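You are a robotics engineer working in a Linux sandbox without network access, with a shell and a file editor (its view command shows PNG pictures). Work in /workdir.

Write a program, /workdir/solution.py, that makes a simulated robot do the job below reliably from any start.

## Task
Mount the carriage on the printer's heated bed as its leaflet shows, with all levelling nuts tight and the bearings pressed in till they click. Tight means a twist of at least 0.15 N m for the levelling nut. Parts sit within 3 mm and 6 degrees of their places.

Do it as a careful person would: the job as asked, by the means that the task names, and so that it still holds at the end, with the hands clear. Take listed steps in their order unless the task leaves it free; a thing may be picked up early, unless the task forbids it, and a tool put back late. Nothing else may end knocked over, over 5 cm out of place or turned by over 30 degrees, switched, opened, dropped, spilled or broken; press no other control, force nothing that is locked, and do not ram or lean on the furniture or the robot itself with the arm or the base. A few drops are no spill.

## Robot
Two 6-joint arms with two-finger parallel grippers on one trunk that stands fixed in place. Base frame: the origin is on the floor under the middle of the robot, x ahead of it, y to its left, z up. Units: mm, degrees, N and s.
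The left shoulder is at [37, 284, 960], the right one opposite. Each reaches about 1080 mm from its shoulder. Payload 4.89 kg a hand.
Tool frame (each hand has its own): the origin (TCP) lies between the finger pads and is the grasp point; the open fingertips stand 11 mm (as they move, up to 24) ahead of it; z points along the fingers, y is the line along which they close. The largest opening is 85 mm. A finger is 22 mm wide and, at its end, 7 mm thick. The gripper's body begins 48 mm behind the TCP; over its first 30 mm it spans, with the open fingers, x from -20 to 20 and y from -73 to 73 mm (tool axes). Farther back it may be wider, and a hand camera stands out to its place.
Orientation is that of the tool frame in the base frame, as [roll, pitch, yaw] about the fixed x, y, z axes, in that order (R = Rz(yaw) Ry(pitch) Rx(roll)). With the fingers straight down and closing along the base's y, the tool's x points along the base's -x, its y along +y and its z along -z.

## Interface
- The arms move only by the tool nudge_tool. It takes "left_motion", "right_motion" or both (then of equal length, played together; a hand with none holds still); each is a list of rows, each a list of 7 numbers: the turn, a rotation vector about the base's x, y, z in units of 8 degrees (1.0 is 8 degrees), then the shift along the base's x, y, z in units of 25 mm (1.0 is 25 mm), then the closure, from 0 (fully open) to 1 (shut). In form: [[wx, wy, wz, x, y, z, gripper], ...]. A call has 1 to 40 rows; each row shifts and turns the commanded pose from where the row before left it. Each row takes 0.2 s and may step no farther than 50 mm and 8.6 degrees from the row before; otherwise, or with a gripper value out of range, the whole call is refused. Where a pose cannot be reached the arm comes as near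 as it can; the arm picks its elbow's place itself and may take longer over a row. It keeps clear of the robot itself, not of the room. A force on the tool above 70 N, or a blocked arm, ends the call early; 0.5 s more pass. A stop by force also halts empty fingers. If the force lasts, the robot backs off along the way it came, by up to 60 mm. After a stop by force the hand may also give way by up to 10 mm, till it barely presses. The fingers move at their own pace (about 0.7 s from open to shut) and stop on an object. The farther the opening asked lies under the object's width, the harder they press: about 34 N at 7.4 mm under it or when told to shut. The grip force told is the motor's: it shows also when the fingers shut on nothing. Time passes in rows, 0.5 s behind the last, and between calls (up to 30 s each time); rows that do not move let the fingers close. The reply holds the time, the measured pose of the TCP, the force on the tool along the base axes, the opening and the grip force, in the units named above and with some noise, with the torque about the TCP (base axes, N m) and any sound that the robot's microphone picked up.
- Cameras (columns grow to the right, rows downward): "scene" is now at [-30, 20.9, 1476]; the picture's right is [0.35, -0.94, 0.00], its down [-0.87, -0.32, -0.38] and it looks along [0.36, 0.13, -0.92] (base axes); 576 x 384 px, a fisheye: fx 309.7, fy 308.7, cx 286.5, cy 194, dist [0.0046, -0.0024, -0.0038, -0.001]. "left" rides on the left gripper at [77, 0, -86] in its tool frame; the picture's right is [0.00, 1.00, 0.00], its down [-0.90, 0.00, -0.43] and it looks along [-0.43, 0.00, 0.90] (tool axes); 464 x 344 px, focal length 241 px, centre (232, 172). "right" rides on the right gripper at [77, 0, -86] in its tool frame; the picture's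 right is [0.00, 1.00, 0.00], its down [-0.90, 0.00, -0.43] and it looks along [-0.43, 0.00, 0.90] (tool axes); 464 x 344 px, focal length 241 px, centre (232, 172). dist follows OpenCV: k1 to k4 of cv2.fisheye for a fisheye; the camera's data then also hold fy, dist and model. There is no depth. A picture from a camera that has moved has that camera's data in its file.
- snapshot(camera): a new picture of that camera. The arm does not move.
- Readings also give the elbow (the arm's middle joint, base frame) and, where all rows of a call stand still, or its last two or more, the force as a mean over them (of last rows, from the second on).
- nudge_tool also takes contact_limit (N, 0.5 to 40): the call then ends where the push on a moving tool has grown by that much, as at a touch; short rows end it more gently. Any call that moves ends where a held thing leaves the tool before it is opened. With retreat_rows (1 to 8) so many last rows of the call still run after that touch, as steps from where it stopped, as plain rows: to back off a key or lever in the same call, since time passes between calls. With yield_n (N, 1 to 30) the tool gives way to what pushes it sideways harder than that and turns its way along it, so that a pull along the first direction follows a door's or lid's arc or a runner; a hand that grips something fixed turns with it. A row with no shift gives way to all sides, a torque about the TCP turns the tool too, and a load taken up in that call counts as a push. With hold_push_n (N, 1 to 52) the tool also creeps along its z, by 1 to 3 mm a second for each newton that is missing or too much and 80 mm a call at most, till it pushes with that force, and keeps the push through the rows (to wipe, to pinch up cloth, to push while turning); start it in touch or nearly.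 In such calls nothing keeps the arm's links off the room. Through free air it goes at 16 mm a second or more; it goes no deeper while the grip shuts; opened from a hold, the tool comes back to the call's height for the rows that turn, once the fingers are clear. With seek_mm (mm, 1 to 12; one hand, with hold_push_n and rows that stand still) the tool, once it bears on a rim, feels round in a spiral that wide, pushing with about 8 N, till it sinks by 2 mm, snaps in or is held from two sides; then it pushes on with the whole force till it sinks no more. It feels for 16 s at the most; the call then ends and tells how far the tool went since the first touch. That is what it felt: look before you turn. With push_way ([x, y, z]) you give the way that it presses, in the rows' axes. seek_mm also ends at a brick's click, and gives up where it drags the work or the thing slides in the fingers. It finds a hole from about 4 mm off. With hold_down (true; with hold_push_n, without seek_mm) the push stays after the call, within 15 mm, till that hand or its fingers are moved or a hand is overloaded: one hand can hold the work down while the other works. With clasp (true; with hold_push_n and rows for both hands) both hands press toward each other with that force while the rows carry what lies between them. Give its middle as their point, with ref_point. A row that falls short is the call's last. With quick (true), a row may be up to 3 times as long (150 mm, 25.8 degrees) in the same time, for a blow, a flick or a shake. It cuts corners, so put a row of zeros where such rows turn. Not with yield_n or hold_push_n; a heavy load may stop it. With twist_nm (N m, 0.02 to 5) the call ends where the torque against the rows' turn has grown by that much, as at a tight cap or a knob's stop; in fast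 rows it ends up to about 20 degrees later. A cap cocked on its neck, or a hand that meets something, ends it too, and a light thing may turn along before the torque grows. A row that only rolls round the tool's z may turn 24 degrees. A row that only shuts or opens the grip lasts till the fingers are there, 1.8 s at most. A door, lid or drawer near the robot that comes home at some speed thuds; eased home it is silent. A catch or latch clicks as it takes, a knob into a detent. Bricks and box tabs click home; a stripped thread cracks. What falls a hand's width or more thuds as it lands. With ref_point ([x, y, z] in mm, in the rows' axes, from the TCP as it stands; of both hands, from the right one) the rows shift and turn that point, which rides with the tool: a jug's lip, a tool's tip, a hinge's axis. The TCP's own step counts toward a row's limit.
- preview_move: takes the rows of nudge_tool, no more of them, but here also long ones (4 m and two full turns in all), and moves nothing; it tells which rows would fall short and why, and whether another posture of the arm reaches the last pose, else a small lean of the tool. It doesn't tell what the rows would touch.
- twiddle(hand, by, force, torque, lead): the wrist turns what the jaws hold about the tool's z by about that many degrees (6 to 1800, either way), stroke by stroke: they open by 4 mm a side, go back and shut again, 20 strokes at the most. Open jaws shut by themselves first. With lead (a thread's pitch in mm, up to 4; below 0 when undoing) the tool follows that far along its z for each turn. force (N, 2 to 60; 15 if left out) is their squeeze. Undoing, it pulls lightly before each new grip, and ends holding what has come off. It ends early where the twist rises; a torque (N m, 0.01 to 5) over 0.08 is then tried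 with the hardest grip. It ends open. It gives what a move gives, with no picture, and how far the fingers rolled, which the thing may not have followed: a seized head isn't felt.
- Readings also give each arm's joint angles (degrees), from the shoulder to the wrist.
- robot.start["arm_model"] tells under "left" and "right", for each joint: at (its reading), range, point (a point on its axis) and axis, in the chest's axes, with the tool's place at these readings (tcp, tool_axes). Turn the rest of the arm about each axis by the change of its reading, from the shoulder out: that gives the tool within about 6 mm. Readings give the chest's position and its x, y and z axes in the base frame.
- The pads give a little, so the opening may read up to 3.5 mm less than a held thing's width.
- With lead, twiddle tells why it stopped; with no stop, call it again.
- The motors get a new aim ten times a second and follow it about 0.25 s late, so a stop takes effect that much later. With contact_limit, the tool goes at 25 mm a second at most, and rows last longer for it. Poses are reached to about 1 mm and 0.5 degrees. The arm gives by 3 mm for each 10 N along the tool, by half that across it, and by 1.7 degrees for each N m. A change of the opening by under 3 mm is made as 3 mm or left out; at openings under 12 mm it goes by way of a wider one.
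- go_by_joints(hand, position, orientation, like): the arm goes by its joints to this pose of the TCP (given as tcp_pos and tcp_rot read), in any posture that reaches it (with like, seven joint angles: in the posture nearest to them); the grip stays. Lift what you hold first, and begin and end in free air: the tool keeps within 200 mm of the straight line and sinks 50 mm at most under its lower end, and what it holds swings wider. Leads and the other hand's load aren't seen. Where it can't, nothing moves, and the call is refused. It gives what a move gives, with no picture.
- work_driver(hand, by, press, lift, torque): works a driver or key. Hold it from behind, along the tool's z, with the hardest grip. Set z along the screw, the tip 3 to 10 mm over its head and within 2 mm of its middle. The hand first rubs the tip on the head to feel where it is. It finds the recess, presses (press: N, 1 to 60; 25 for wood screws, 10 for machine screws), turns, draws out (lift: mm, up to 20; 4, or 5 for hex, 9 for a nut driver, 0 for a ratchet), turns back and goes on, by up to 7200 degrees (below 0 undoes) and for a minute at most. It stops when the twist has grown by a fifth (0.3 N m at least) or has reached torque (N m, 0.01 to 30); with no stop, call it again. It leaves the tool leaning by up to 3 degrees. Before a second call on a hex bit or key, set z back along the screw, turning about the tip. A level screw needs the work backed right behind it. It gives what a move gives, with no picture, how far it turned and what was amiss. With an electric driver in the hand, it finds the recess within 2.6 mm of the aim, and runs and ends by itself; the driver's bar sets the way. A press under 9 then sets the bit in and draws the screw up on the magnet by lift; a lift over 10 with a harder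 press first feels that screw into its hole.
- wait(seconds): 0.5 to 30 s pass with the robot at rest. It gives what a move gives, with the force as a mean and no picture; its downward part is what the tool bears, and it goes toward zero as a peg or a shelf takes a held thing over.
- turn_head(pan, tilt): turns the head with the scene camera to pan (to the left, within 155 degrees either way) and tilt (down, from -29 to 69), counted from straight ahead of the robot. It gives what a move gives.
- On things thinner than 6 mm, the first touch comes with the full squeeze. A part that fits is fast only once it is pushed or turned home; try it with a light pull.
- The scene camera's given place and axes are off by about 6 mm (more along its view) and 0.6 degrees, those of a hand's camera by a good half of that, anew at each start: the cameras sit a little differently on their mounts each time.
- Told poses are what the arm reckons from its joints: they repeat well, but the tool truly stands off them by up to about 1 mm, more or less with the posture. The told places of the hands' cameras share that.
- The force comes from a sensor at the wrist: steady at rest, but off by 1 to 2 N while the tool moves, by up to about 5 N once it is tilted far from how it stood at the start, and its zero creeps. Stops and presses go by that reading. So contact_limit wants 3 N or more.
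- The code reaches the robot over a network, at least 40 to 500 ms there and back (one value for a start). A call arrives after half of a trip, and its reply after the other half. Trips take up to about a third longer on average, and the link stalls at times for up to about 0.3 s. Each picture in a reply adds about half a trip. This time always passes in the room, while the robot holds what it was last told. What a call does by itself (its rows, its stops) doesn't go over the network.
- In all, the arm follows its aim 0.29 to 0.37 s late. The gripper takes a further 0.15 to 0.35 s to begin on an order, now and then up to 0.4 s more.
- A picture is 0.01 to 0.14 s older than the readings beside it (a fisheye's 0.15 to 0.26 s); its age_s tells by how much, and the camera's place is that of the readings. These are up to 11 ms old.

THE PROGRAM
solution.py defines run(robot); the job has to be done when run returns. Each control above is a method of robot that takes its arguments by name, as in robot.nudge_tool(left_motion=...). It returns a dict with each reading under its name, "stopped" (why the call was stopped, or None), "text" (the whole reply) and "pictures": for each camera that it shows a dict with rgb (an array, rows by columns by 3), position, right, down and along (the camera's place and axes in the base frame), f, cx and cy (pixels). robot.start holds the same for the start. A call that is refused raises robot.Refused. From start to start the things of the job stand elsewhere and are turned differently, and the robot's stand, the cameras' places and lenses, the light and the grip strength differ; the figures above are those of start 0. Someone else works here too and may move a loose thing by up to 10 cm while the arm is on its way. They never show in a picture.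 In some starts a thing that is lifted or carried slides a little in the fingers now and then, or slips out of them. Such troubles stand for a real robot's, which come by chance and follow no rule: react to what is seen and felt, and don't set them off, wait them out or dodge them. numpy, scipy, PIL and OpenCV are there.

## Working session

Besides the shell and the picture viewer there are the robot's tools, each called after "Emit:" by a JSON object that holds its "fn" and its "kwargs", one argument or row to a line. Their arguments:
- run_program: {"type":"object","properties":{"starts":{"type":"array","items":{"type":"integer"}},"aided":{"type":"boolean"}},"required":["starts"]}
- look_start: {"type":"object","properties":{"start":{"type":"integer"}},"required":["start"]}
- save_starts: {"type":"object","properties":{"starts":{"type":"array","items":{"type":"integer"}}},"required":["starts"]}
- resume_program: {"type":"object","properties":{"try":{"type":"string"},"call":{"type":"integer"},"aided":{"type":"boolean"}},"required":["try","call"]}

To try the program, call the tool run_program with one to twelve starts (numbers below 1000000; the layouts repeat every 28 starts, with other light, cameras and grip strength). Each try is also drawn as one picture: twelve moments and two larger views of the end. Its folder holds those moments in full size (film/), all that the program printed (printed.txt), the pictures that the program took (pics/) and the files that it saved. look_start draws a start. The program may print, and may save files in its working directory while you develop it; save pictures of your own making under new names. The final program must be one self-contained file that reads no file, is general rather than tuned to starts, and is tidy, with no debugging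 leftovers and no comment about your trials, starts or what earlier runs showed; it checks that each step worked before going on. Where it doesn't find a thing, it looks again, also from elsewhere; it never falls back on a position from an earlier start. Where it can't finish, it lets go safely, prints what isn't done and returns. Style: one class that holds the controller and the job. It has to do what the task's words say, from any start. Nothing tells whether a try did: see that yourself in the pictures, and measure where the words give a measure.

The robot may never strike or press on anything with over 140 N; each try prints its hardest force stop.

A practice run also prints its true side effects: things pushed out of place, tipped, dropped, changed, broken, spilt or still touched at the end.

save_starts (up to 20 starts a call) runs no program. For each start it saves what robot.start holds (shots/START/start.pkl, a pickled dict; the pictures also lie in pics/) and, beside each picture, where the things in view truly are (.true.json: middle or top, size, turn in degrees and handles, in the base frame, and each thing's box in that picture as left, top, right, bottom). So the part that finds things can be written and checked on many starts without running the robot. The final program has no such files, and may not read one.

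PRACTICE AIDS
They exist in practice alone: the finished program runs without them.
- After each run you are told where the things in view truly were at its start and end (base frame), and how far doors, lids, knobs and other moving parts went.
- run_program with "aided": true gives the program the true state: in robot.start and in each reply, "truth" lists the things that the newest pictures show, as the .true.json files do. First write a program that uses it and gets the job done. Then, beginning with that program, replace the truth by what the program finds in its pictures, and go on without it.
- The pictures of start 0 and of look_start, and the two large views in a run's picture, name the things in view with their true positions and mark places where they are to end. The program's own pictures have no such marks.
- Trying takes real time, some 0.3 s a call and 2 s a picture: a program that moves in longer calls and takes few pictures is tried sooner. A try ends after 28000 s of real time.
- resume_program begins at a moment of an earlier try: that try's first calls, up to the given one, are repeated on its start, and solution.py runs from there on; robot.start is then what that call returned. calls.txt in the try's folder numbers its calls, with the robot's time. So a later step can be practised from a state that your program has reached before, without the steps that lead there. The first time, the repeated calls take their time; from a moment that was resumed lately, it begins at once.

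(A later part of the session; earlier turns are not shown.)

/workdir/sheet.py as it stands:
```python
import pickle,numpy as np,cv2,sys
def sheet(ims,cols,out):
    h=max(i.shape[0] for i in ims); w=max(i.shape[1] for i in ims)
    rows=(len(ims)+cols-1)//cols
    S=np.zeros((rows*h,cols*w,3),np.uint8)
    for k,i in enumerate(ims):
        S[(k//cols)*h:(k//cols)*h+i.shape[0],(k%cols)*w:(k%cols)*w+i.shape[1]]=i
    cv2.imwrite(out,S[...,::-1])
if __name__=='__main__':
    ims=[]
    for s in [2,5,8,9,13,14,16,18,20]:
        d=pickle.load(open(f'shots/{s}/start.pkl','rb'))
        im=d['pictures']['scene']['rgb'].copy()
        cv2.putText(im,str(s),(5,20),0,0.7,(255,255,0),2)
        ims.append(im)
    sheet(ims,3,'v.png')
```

View /workdir/v.png

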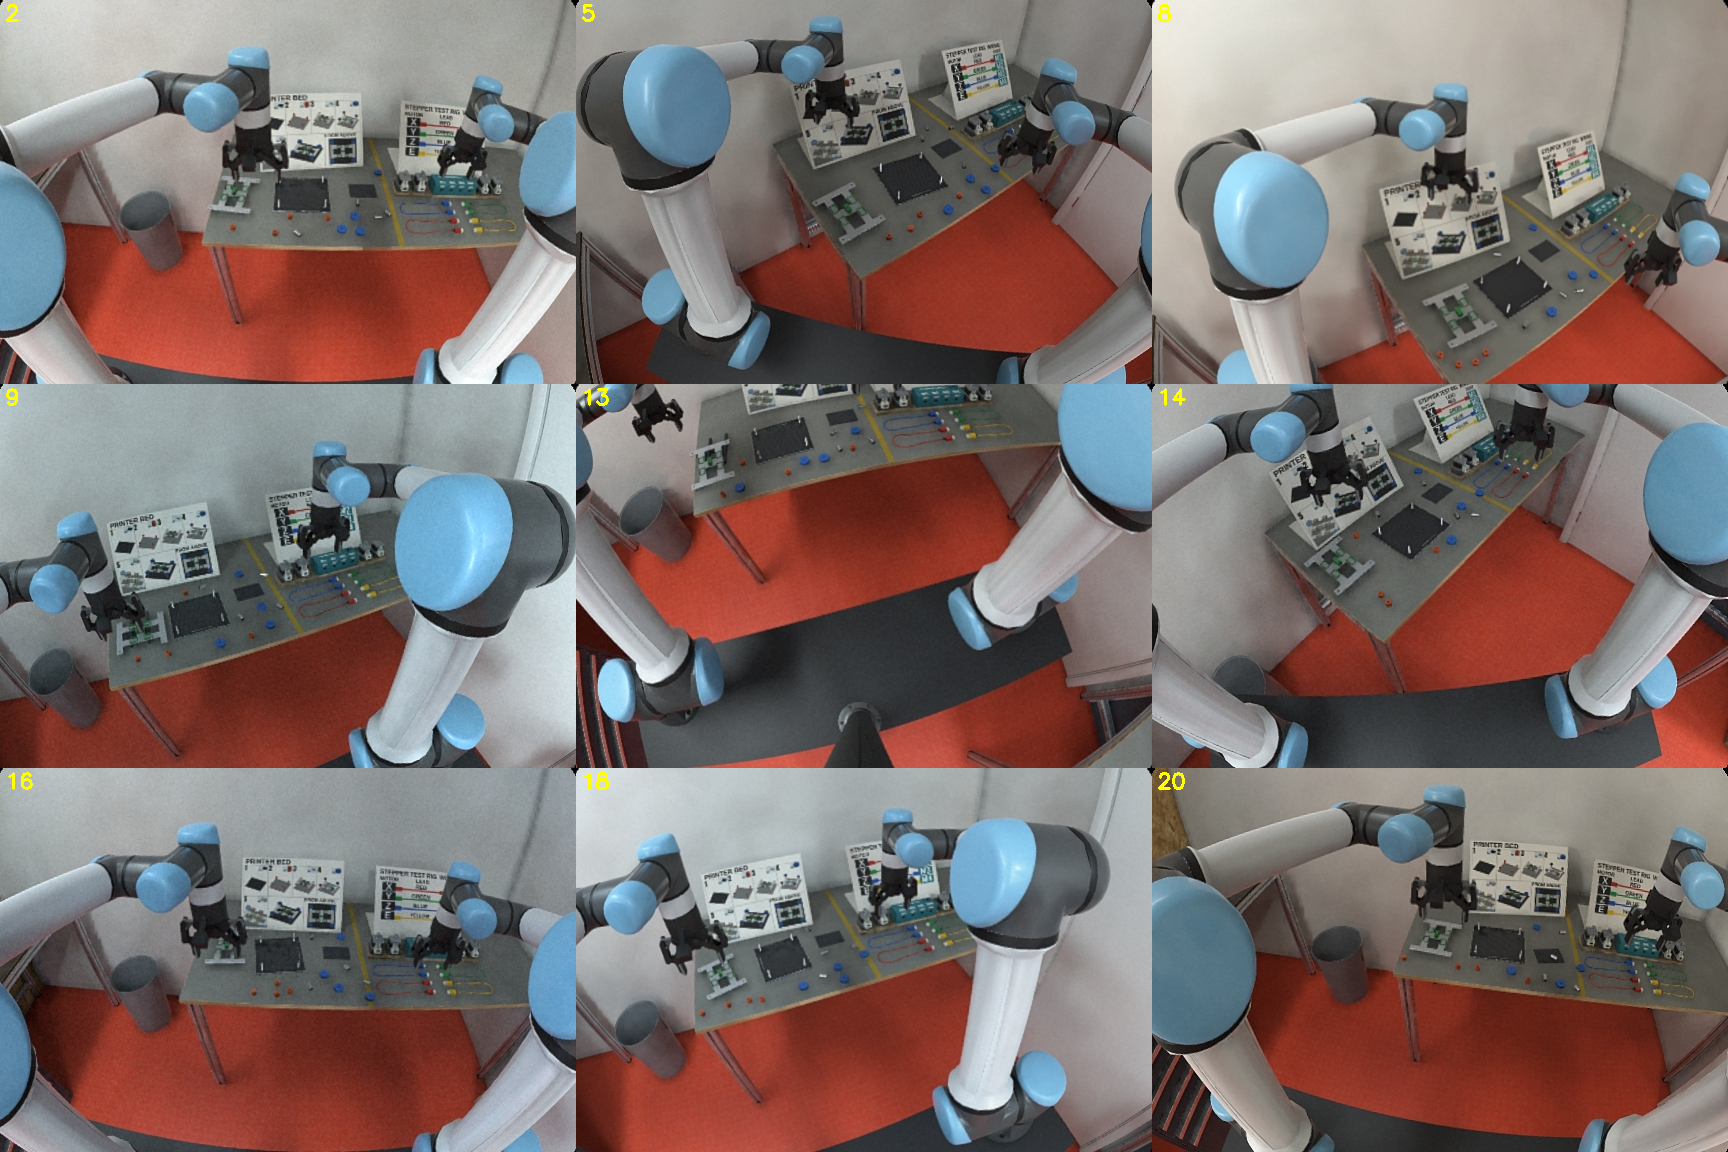

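```bash
cd /workdir; cat > lib.py <<'E'
import numpy as np, json
from scipy.spatial.transform import Rotation as Rot
DOWN=np.diag([-1.,1.,-1.])
def Rz(a): return Rot.from_euler('z',a,degrees=True).as_matrix()
def Ry(a): return Rot.from_euler('y',a,degrees=True).as_matrix()
def Rx(a): return Rot.from_euler('x',a,degrees=True).as_matrix()
class C:
    def __init__(s,robot):
        s.r=robot; s.last=robot.start; s.grip={'left':0.,'right':0.}
    def pose(s,h):
        return np.array(s.last[h+'_tcp_pos'],float),Rot.from_euler('xyz',s.last[h+'_tcp_rot'],degrees=True).as_matrix()
    def rows(s,h,p,R,step=40,g=None,turn=8):
        p0,R0=s.pose(h)
        w=Rot.from_matrix(R@R0.T).as_rotvec(degrees=True); d=np.array(p,float)-p0
        n=max(1,int(np.ceil(max(np.linalg.norm(d)/step,np.linalg.norm(w)/turn))))
        if g is not None: s.grip[h]=g
        return [list(w/n/8)+list(d/n/25)+[s.grip[h]] for _ in range(n)]
    def nudge(s,h,rows,**k):
        for i in range(0,len(rows),40):
            s.last=s.r.nudge_tool(**{h+'_motion':rows[i:i+40]},**k)
            if s.last['stopped']: print('STOP',s.last['stopped']); break
        return s.last
    def move(s,h,p,R,step=40,g=None,**k):
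        return s.nudge(h,s.rows(h,p,R,step,g),**k)
    def look(s,h,eye,R):
        s.move(h,np.array(eye)-R@np.array([77,0,-86.]),R)
        return s.r.snapshot(camera=h)
    def truth(s,name):
        t=s.last['truth']
        if isinstance(t,dict): t=t['things']
        return [x for x in t if x['name']==name]
E
cat > prog.py <<'E'
def run(robot):
    c=C(robot)
    print(robot.start.keys())
    print(robot.start['truth'])
    L=np.array([793,183,873.]); f=np.array([1,1,0])/2**.5; l=np.array([-1,1,0])/2**.5
    R=Rz(45)@Ry(-45)@DOWN
    al=R@np.array([-.43,0,.9])
    c.move('left',[520,100,1080],DOWN)
    r=c.look('left',L-al*330-f*40,R)
    print(r['text']); print(r.keys()); print(c.last['pictures'].keys())
    for dl in(130,0,-130):
        for dz in (70,-30):
            r=c.look('left',L-al*190+l*dl+[0,0,dz]+f*(dz*.3-30),R)
            print(c.last['text'])
E
cat lib.py prog.py > solution.py
```

```text
(no output)
```

Emit:
{"fn": "run_program", "kwargs": {
  "starts": [8],
  "aided": true
}}

```text
start 8: the program ran to its end; ended at 15 s after 15 calls; force stops 0; side effects: none; picture: runs/004_start8/film.png
truly, at the start (base frame, mm): heated bed middle [640.0, -67.0, 759.0], turned -45.0 degrees; bed carriage middle [493.0, 83.0, 763.0], turned 40.0 degrees; silicone spacer middle [348.0, 9.0, 749.0], turned -5.0 degrees; silicone spacer middle [333.0, 51.0, 749.0], turned -41.0 degrees; silicone spacer middle [382.0, -13.0, 749.0], turned -145.0 degrees; silicone spacer middle [351.0, 104.0, 749.0], turned 90.0 degrees; levelling nut middle [550.0, -194.0, 747.0], turned 61.0 degrees; linear bearing middle [767.0, -1.0, 747.0], turned -85.0 degrees; levelling nut middle [712.0, -271.0, 747.0], turned 164.0 degrees; linear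 bearing middle [623.0, -235.0, 747.0], turned -125.0 degrees; levelling nut middle [727.0, -352.0, 747.0], turned 73.0 degrees; linear bearing middle [649.0, -290.0, 747.0], turned -72.0 degrees; levelling nut middle [940.0, -129.0, 747.0], turned 116.0 degrees; linear bearing middle [494.0, -116.0, 747.0], turned -27.0 degrees; printer bed leaflet middle [793.0, 183.0, 873.0], turned -52.0 degrees; red lead middle [846.0, -450.0, 742.0]
truly, at the end (base frame, mm): heated bed middle [640.0, -67.0, 759.0], turned -45.0 degrees; bed carriage middle [493.0, 83.0, 763.0], turned 40.0 degrees; silicone spacer middle [348.0, 9.0, 749.0], turned -5.0 degrees; silicone spacer middle [333.0, 51.0, 749.0], turned -41.0 degrees; silicone spacer middle [382.0, -13.0, 749.0], turned -145.0 degrees; silicone spacer middle [351.0, 104.0, 749.0], turned 90.0 degrees; levelling nut middle [550.0, -194.0, 747.0], turned 61.0 degrees; linear bearing middle [767.0, -1.0, 747.0], turned -85.0 degrees; levelling nut middle [712.0, -271.0, 747.0], turned 164.0 degrees; linear bearing middle [623.0, -235.0, 747.0], turned -125.0 degrees; levelling nut middle [727.0, -352.0, 747.0], turned 73.0 degrees; linear bearing middle [649.0, -290.0, 747.0], turned -72.0 degrees; levelling nut middle [940.0, -129.0, 747.0], turned 116.0 degrees; linear bearing middle [494.0, -116.0, 747.0], turned -27.0 degrees; printer bed leaflet middle [793.0, 183.0, 873.0], turned -52.0 degrees; bearing rack middle [824.0, -173.0, 743.0], turned -45.0 degrees
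0, -110.0]
chest position: [0.2, -0.1, 959.9]
chest axes: [[1.0, -0.0001, -0.0001], [0.0001, 1.0, 0.0001], [0.0001, -0.0001, 1.0]]
head pan, tilt: [13.0, 34.9]
time: 11.0
left_tcp_pos: [720.6, 110.2, 901.0]
left_tcp_rot: [-179.8, 45.3, -134.6]
left_force: [0.4, 1.3, -0.3]
left_wrist_torque: [-0.18, 0.02, -0.01]
left_grip_width: 85.1
left_finger_force: 0.0
left_joint angles: [27.5, 40.1, 0.0, 88.1, 145.0, 132.7, 66.2]
left_elbow: [300.0, 287.0, 1284.9]
right_tcp_pos: [497.2, -380.9, 985.9]
right_tcp_rot: [180.0, 0.0, -179.9]
right_force: [0.7, -0.1, -0.4]
right_wrist_torque: [0.01, 0.1, 0.01]
right_grip_width: 85.1
right_finger_force: 0.0
right_joint angles: [-12.7, -5.7, 0.0, 118.9, 113.3, 90.0, -12.7]
right_elbow: [20.8, -404.0, 1383.1]
left joints allow a turn about the tool's z of: [240.0, -110.0]
chest position: [0.1, 0.0, 959.9]
chest axes: [[1.0, 0.0, 0.0], [0.0, 1.0, 0.0], [0.0, 0.0, 1.0]]
head pan, tilt: [13.0, 34.9]
time: 12.9
left_tcp_pos: [833.5, 39.7, 999.4]
left_tcp_rot: [-179.8, 44.8, -134.7]
left_force: [0.0, 0.5, -1.8]
left_wrist_torque: [0.01, -0.11, -0.04]
left_grip_width: 85.1
left_finger_force: 0.1
left_joint angles: [28.1, 51.4, 0.0, 50.5, 118.0, 132.4, 67.1]
left_elbow: [350.1, 257.0, 1225.1]
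right_tcp_pos: [497.2, -380.9, 985.9]
right_tcp_rot: [180.0, 0.0, -179.9]
right_force: [0.6, 0.0, -0.4]
right_wrist_torque: [0.01, 0.08, 0.01]
right_grip_width: 85.1
right_finger_force: 0.0
right_joint angles: [-12.7, -5.7, 0.0, 118.9, 113.3, 90.0, -12.7]
right_elbow: [20.8, -404.0, 1383.1]
left joints allow a turn about the tool's z of: [240.0, -100.0]
chest position: [0.1, 0.0, 959.9]
chest axes: [[1.0, 0.0, 0.0], [0.0, 1.0, 0.0], [0.0, 0.0, 1.0]]
head pan, tilt: [13.0, 34.9]
time: 14.4
left_tcp_pos: [813.0, 18.8, 899.1]
left_tcp_rot: [179.6, 45.1, -135.2]
left_force: [0.9, 1.3, -0.6]
left_wrist_torque: [-0.15, 0.07, 0.02]
left_grip_width: 85.1
left_finger_force: 0.0
left_joint angles: [30.2, 55.8, 0.0, 57.1, 127.0, 133.3, 69.6]
left_elbow: [359.9, 237.0, 1199.1]
right_tcp_pos: [497.2, -380.9, 985.8]
right_tcp_rot: [180.0, 0.0, -179.9]
right_force: [0.3, -0.1, -0.2]
right_wrist_torque: [0.02, 0.05, 0.0]
right_grip_width: 85.1
right_finger_force: 0.1
right_joint angles: [-12.7, -5.7, 0.0, 118.9, 113.3, 90.0, -12.7]
right_elbow: [20.8, -404.0, 1383.1]
left joints allow a turn about the tool's z of: [240.0, -100.0]
chest position: [0.2, 0.0, 959.9]
chest axes: [[1.0, 0.0, -0.0001], [0.0, 1.0, 0.0], [0.0001, 0.0, 1.0]]
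head pan, tilt: [13.0, 34.9]
```

```bash
cd /workdir; ls runs/004_start8 runs/004_start8/*/; head -c 3500 runs/004_start8/printed.txt; cat runs/004_start8/calls.txt
```

```text
runs/004_start8:
calls.txt
film
film.png
pics
printed.txt
solution.py

runs/004_start8/film/:
00_0s.png
01_0s.png
02_6s.png
03_6s.png
04_6s.png
05_6s.png
06_11s.png
07_11s.png
08_11s.png
09_11s.png
10_15s.png
11_15s.png

runs/004_start8/pics/:
000_left.json
000_left.png
000_right.json
000_right.png
000_scene.json
000_scene.png
003_left.json
003_left.png
006_left.json
006_left.png
008_left.json
008_left.png
010_left.json
010_left.png
012_left.json
012_left.png
015_left.json
015_left.png
017_left.json
017_left.png
dict_keys(['stopped', 'text', 'time', 'left_tcp_pos', 'left_tcp_rot', 'left_force', 'left_wrist_torque', 'left_grip_width', 'left_finger_force', 'left_joint angles', 'left_elbow', 'right_tcp_pos', 'right_tcp_rot', 'right_force', 'right_wrist_torque', 'right_grip_width', 'right_finger_force', 'right_joint angles', 'right_elbow', 'chest position', 'chest axes', 'head pan, tilt', 'truth', 'pictures', 'arm_model'])
[{'name': 'heated bed', 'centre': [640.0, -67.0, 759.0], 'size': [200.0, 180.0, 39.0], 'yaw': -45.0, 'tilt': 0, 'foot_top_z': [740.0, 779.0]}, {'name': 'bed carriage', 'centre': [493.0, 83.0, 763.0], 'size': [182.0, 152.0, 22.0], 'yaw': 40.0, 'tilt': 0, 'foot_top_z': [752.0, 774.0]}, {'name': 'silicone spacer', 'centre': [348.0, 9.0, 749.0], 'size': [16.0, 16.0, 18.0], 'yaw': -5.0, 'tilt': 0, 'foot_top_z': [740.0, 758.0]}, {'name': 'silicone spacer', 'centre': [333.0, 51.0, 749.0], 'size': [16.0, 16.0, 18.0], 'yaw': -41.0, 'tilt': 0, 'foot_top_z': [740.0, 758.0]}, {'name': 'silicone spacer', 'centre': [382.0, -13.0, 749.0], 'size': [16.0, 16.0, 18.0], 'yaw': -145.0, 'tilt': 0, 'foot_top_z':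 [740.0, 758.0]}, {'name': 'silicone spacer', 'centre': [351.0, 104.0, 749.0], 'size': [16.0, 16.0, 18.0], 'yaw': 90.0, 'tilt': 0, 'foot_top_z': [740.0, 758.0]}, {'name': 'levelling nut', 'centre': [550.0, -194.0, 747.0], 'size': [34.0, 34.0, 14.0], 'yaw': 61.0, 'tilt': 0, 'foot_top_z': [740.0, 754.0]}, {'name': 'linear bearing', 'centre': [767.0, -1.0, 747.0], 'size': [24.0, 15.0, 15.0], 'yaw': -85.0, 'tilt': 0, 'foot_top_z': [740.0, 755.0]}, {'name': 'levelling nut', 'centre': [712.0, -271.0, 747.0], 'size': [34.0, 34.0, 14.0], 'yaw': 164.0, 'tilt': 0, 'foot_top_z': [740.0, 754.0]}, {'name': 'linear bearing', 'centre': [623.0, -235.0, 747.0], 'size': [24.0, 15.0, 15.0], 'yaw': -125.0, 'tilt': 0, 'foot_top_z': [740.0, 755.0]}, {'name': 'levelling nut', 'centre': [727.0, -352.0, 747.0], 'size': [34.0, 34.0, 14.0], 'yaw': 73.0, 'tilt': 0, 'foot_top_z': [740.0, 754.0]}, {'name': 'linear bearing', 'centre': [649.0, -290.0, 747.0], 'size': [24.0, 15.0, 15.0], 'yaw': -72.0, 'tilt': 0, 'foot_top_z': [740.0, 755.0]}, {'name': 'levelling nut', 'centre': [940.0, -129.0, 747.0], 'size': [34.0, 34.0, 14.0], 'yaw': 116.0, 'tilt': 0, 'foot_top_z': [740.0, 754.0]}, {'name': 'linear bearing', 'centre': [494.0, -116.0, 747.0], 'size': [24.0, 15.0, 15.0], 'yaw': -27.0, 'tilt': 0, 'foot_top_z': [740.0, 755.0]}, {'name': 'printer bed leaflet', 'centre': [793.0, 183.0, 873.0], 'size': [420.0, 193.0, 265.0], 'yaw': -52.0, 'tilt': 0, 'foot_top_z': [740.0, 1005.0]}, {'name': 'red lead', 'centre': [846.0, -450.0, 742.0], 'corners': [[780.0, -411.0, 742.0], [897.0, -533.0, 746.0], [929.0, -501.0, 746.0], [817.0, -383.0, 742.0]], 'top_z': 746.0}]
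taken
dict_keys(['stopped', 'text', 'taken', 'truth', 'pictures'])
dict_keys([])
time: 6.0
left_tcp_pos: [649.7, 224.3, 999.8]
left_tcp_rot: [179.9, 44.9, -134.9]
left_force: [1.3, 0.8, -1.1]
left_wrist_torque: [-0.06, 0.05, 0.07]
left_grip_width: 85.1
left_finger_force: 0.1
left_joint angles: [20.4, 19.1, 0.0, 106.4, 147.9, 130.0, 57.3]
left_elbow: [188.1, 365.0, 1362.1]
right_tcp_pos: [497.3, -380.7, 985.9]
right_tcp_rot: [180.0, 0.0, -179.9]
right_force: [0.2, 0.2, -0.3]
right_wrist_torque: [-0.03, 0.04, 0.0]
right_grip_width: 85.1
right_finger_force: 0.0
right_joint angles: [-12.7, -5.7, 0.0, 118.9, 113.3, 90.0, -12.7]
right_elbow: [20.8, -404.0, 1383.1]
left joints allow a turn about the tool's z of: [230.0, -110.0]
chest 1 1.6 s nudge_tool
2 3.9 s nudge_tool
3 4.0 s snapshot
4 6.0 s nudge_tool
5 6.1 s snapshot
6 7.5 s nudge_tool
7 7.6 s snapshot
8 9.5 s nudge_tool
9 9.5 s snapshot
10 11.0 s nudge_tool
11 11.1 s snapshot
12 12.9 s nudge_tool
13 12.9 s snapshot
14 14.4 s nudge_tool
15 14.5 s snapshot
```

```bash
cd /workdir; cat > sh.py <<'E'
import sys,cv2,numpy as np
from sheet import sheet
# usage: sh.py cols scale files...
cols=int(sys.argv[1]); sc=float(sys.argv[2])
ims=[]
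for f in sys.argv[3:]:
    im=cv2.imread(f)[...,::-1]
    im=cv2.resize(im,None,fx=sc,fy=sc,interpolation=cv2.INTER_CUBIC if sc>1 else cv2.INTER_AREA)
    cv2.putText(im,f.split('/')[-1][:-4],(3,14),0,0.5,(255,255,0),1)
    ims.append(im)
sheet(ims,cols,'v.png')
E
cd runs/004_start8/pics; P=$PWD; cd /workdir; python3 sh.py 3 1.4 $P/{006,010,015,008,012,017}_left.png; cp v.png v2.png; python3 sh.py 1 3 $P/003_left.png
```

```text
(no output)
```

View /workdir/v.png

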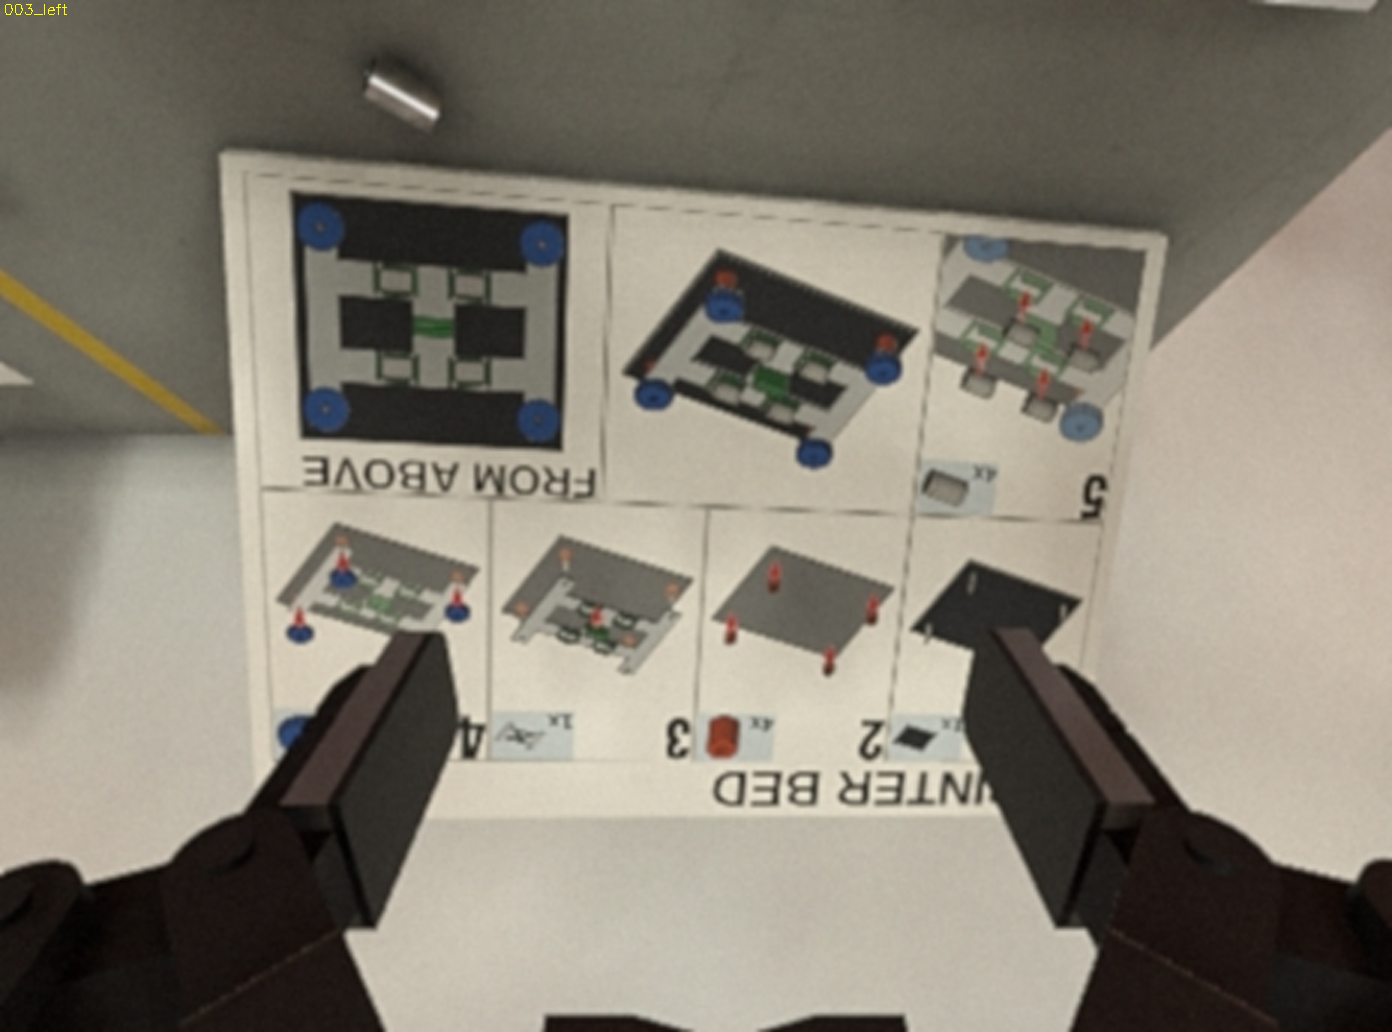

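View /workdir/v2.png

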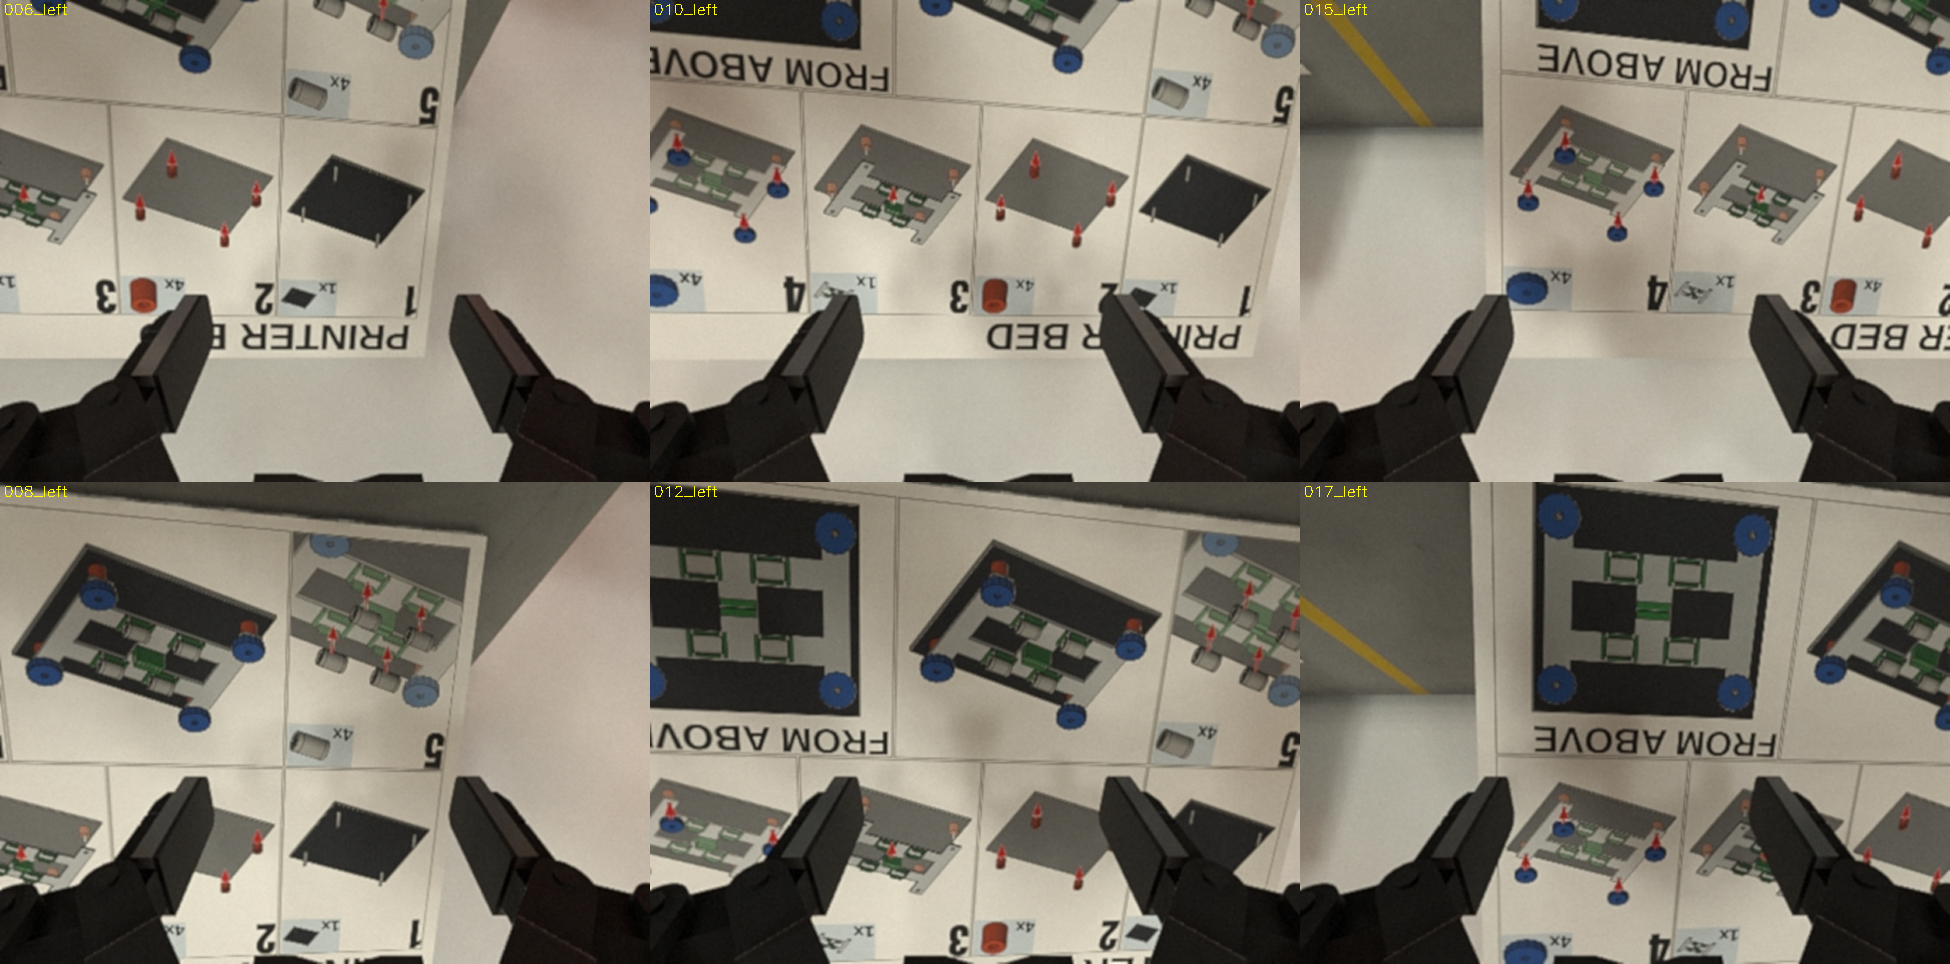

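```bash
cd /workdir; cat > prog.py <<'E'
def run(robot):
    c=C(robot)
    T=robot.start['truth']
    def get(n): return [x for x in T if x['name']==n]
    def view(h,p,yaw,tilt,dist,up=25):
        R=Rz(yaw)@Ry(tilt)@DOWN
        al=R@np.array([-.43,0,.9]); al=Rot.from_rotvec(R[:,1]*np.radians(up)).apply(al)
        c.move(h,c.pose(h)[0]*[1,1,0]+[0,0,900],c.pose(h)[1])
        eye=np.array(p)-al*dist
        tcp=eye-R@np.array([77,0,-86.])
        c.move(h,[tcp[0],tcp[1],900],R)
        r=c.look(h,eye,R)
        print(c.last[h+'_tcp_pos'],c.last[h+'_tcp_rot'])
    car=get('bed carriage')[0]; bed=get('heated bed')[0]
    view('left',car['centre'],40,0,220)
    view('left',car['centre'],40,0,135)
    view('left',car['centre'],40,-35,135)
    view('left',car['centre'],-50,-35,135)
    view('left',bed['centre'],45,0,220)
    view('left',bed['centre'],45,-35,200)
    sp=get('silicone spacer')[2]
    view('left',sp['centre'],0,0,125)
    view('left',sp['centre'],0,-25,125)
    c.move('left',[500,300,950],DOWN)
    n=get('levelling nut')[0]
    view('right',n['centre'],0,0,125)
    view('right',n['centre'],0,-40,115)
    n=get('linear bearing')[3]
    view('right',n['centre'],0,0,125)
    view('right',n['centre'],0,-40,115)
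E
cat lib.py prog.py > solution.py
```

```text
(no output)
```

Emit:
{"fn": "run_program", "kwargs": {
  "starts": [8],
  "aided": true
}}

```text
start 8: the program ran to its end; ended at 59 s after 49 calls; force stops 0; side effects: none; picture: runs/005_start8/film.png
truly, at the start (base frame, mm): heated bed middle [640.0, -67.0, 759.0], turned -45.0 degrees; bed carriage middle [493.0, 83.0, 763.0], turned 40.0 degrees; silicone spacer middle [348.0, 9.0, 749.0], turned -5.0 degrees; silicone spacer middle [333.0, 51.0, 749.0], turned -41.0 degrees; silicone spacer middle [382.0, -13.0, 749.0], turned -145.0 degrees; silicone spacer middle [351.0, 104.0, 749.0], turned 90.0 degrees; levelling nut middle [550.0, -194.0, 747.0], turned 61.0 degrees; linear bearing middle [767.0, -1.0, 747.0], turned -85.0 degrees; levelling nut middle [712.0, -271.0, 747.0], turned 164.0 degrees; linear bearing middle [623.0, -235.0, 747.0], turned -125.0 degrees; levelling nut middle [727.0, -352.0, 747.0], turned 73.0 degrees; linear bearing middle [649.0, -290.0, 747.0], turned -72.0 degrees; levelling nut middle [940.0, -129.0, 747.0], turned 116.0 degrees; linear bearing middle [494.0, -116.0, 747.0], turned -27.0 degrees; printer bed leaflet middle [793.0, 183.0, 873.0], turned -52.0 degrees; red lead middle [846.0, -450.0, 742.0]
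truly, at the end (base frame, mm): heated bed middle [640.0, -67.0, 759.0], turned -45.0 degrees; bed carriage middle [493.0, 83.0, 763.0], turned 40.0 degrees; silicone spacer middle [348.0, 9.0, 749.0], turned -5.0 degrees; silicone spacer middle [333.0, 51.0, 749.0], turned -41.0 degrees; silicone spacer middle [382.0, -13.0, 749.0], turned -145.0 degrees; silicone spacer middle [351.0, 104.0, 749.0], turned 90.0 degrees; levelling nut middle [550.0, -194.0, 747.0], turned 61.0 degrees; linear bearing middle [767.0, -1.0, 747.0], turned -85.0 degrees; levelling nut middle [712.0, -271.0, 747.0], turned 164.0 degrees; linear bearing middle [623.0, -235.0, 747.0], turned -125.0 degrees; levelling nut middle [727.0, -352.0, 747.0], turned 73.0 degrees; linear bearing middle [649.0, -290.0, 747.0], turned -72.0 degrees; levelling nut middle [940.0, -129.0, 747.0], turned 116.0 degrees; linear bearing middle [494.0, -116.0, 747.0], turned -27.0 degrees; carriage rest middle [493.0, 83.0, 746.0], turned 40.0 degrees; bearing rack middle [824.0, -173.0, 743.0], turned -45.0 degrees
[550.5, 131.8, 896.0] [179.9, -0.1, -140.1]
[550.7, 131.6, 811.6] [-180.0, 0.2, -139.8]
[519.5, 105.3, 846.8] [179.7, 35.1, -140.3]
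[514.5, 56.8, 846.5] [180.0, 34.8, 130.1]
[693.2, -14.3, 892.2] [-179.9, 0.1, -135.4]
[637.5, -69.8, 894.3] [-180.0, 34.9, -134.8]
[457.7, -12.8, 787.7] [179.8, 0.1, 180.0]
[433.7, -13.3, 816.5] [179.9, 25.0, -180.0]
[625.8, -194.3, 786.0] [180.0, -0.1, -179.9]
[589.8, -193.6, 817.6] [-179.8, 40.2, -180.0]
[569.4, -116.4, 785.8] [-179.9, -0.2, 179.9]
[533.9, -115.9, 817.1] [179.9, 39.9, 179.9]
```

```bash
cd /workdir; F=($(ls runs/005_start8/pics/*.png | grep -v /000_)); python3 sh.py 2 2 ${F[@]:0:4}; cp v.png v1.png;  python3 sh.py 2 2 ${F[@]:4:4}; cp v.png v2.png;  python3 sh.py 2 2 ${F[@]:8:4}; cp v.png v3.png
```

```text
(no output)
```

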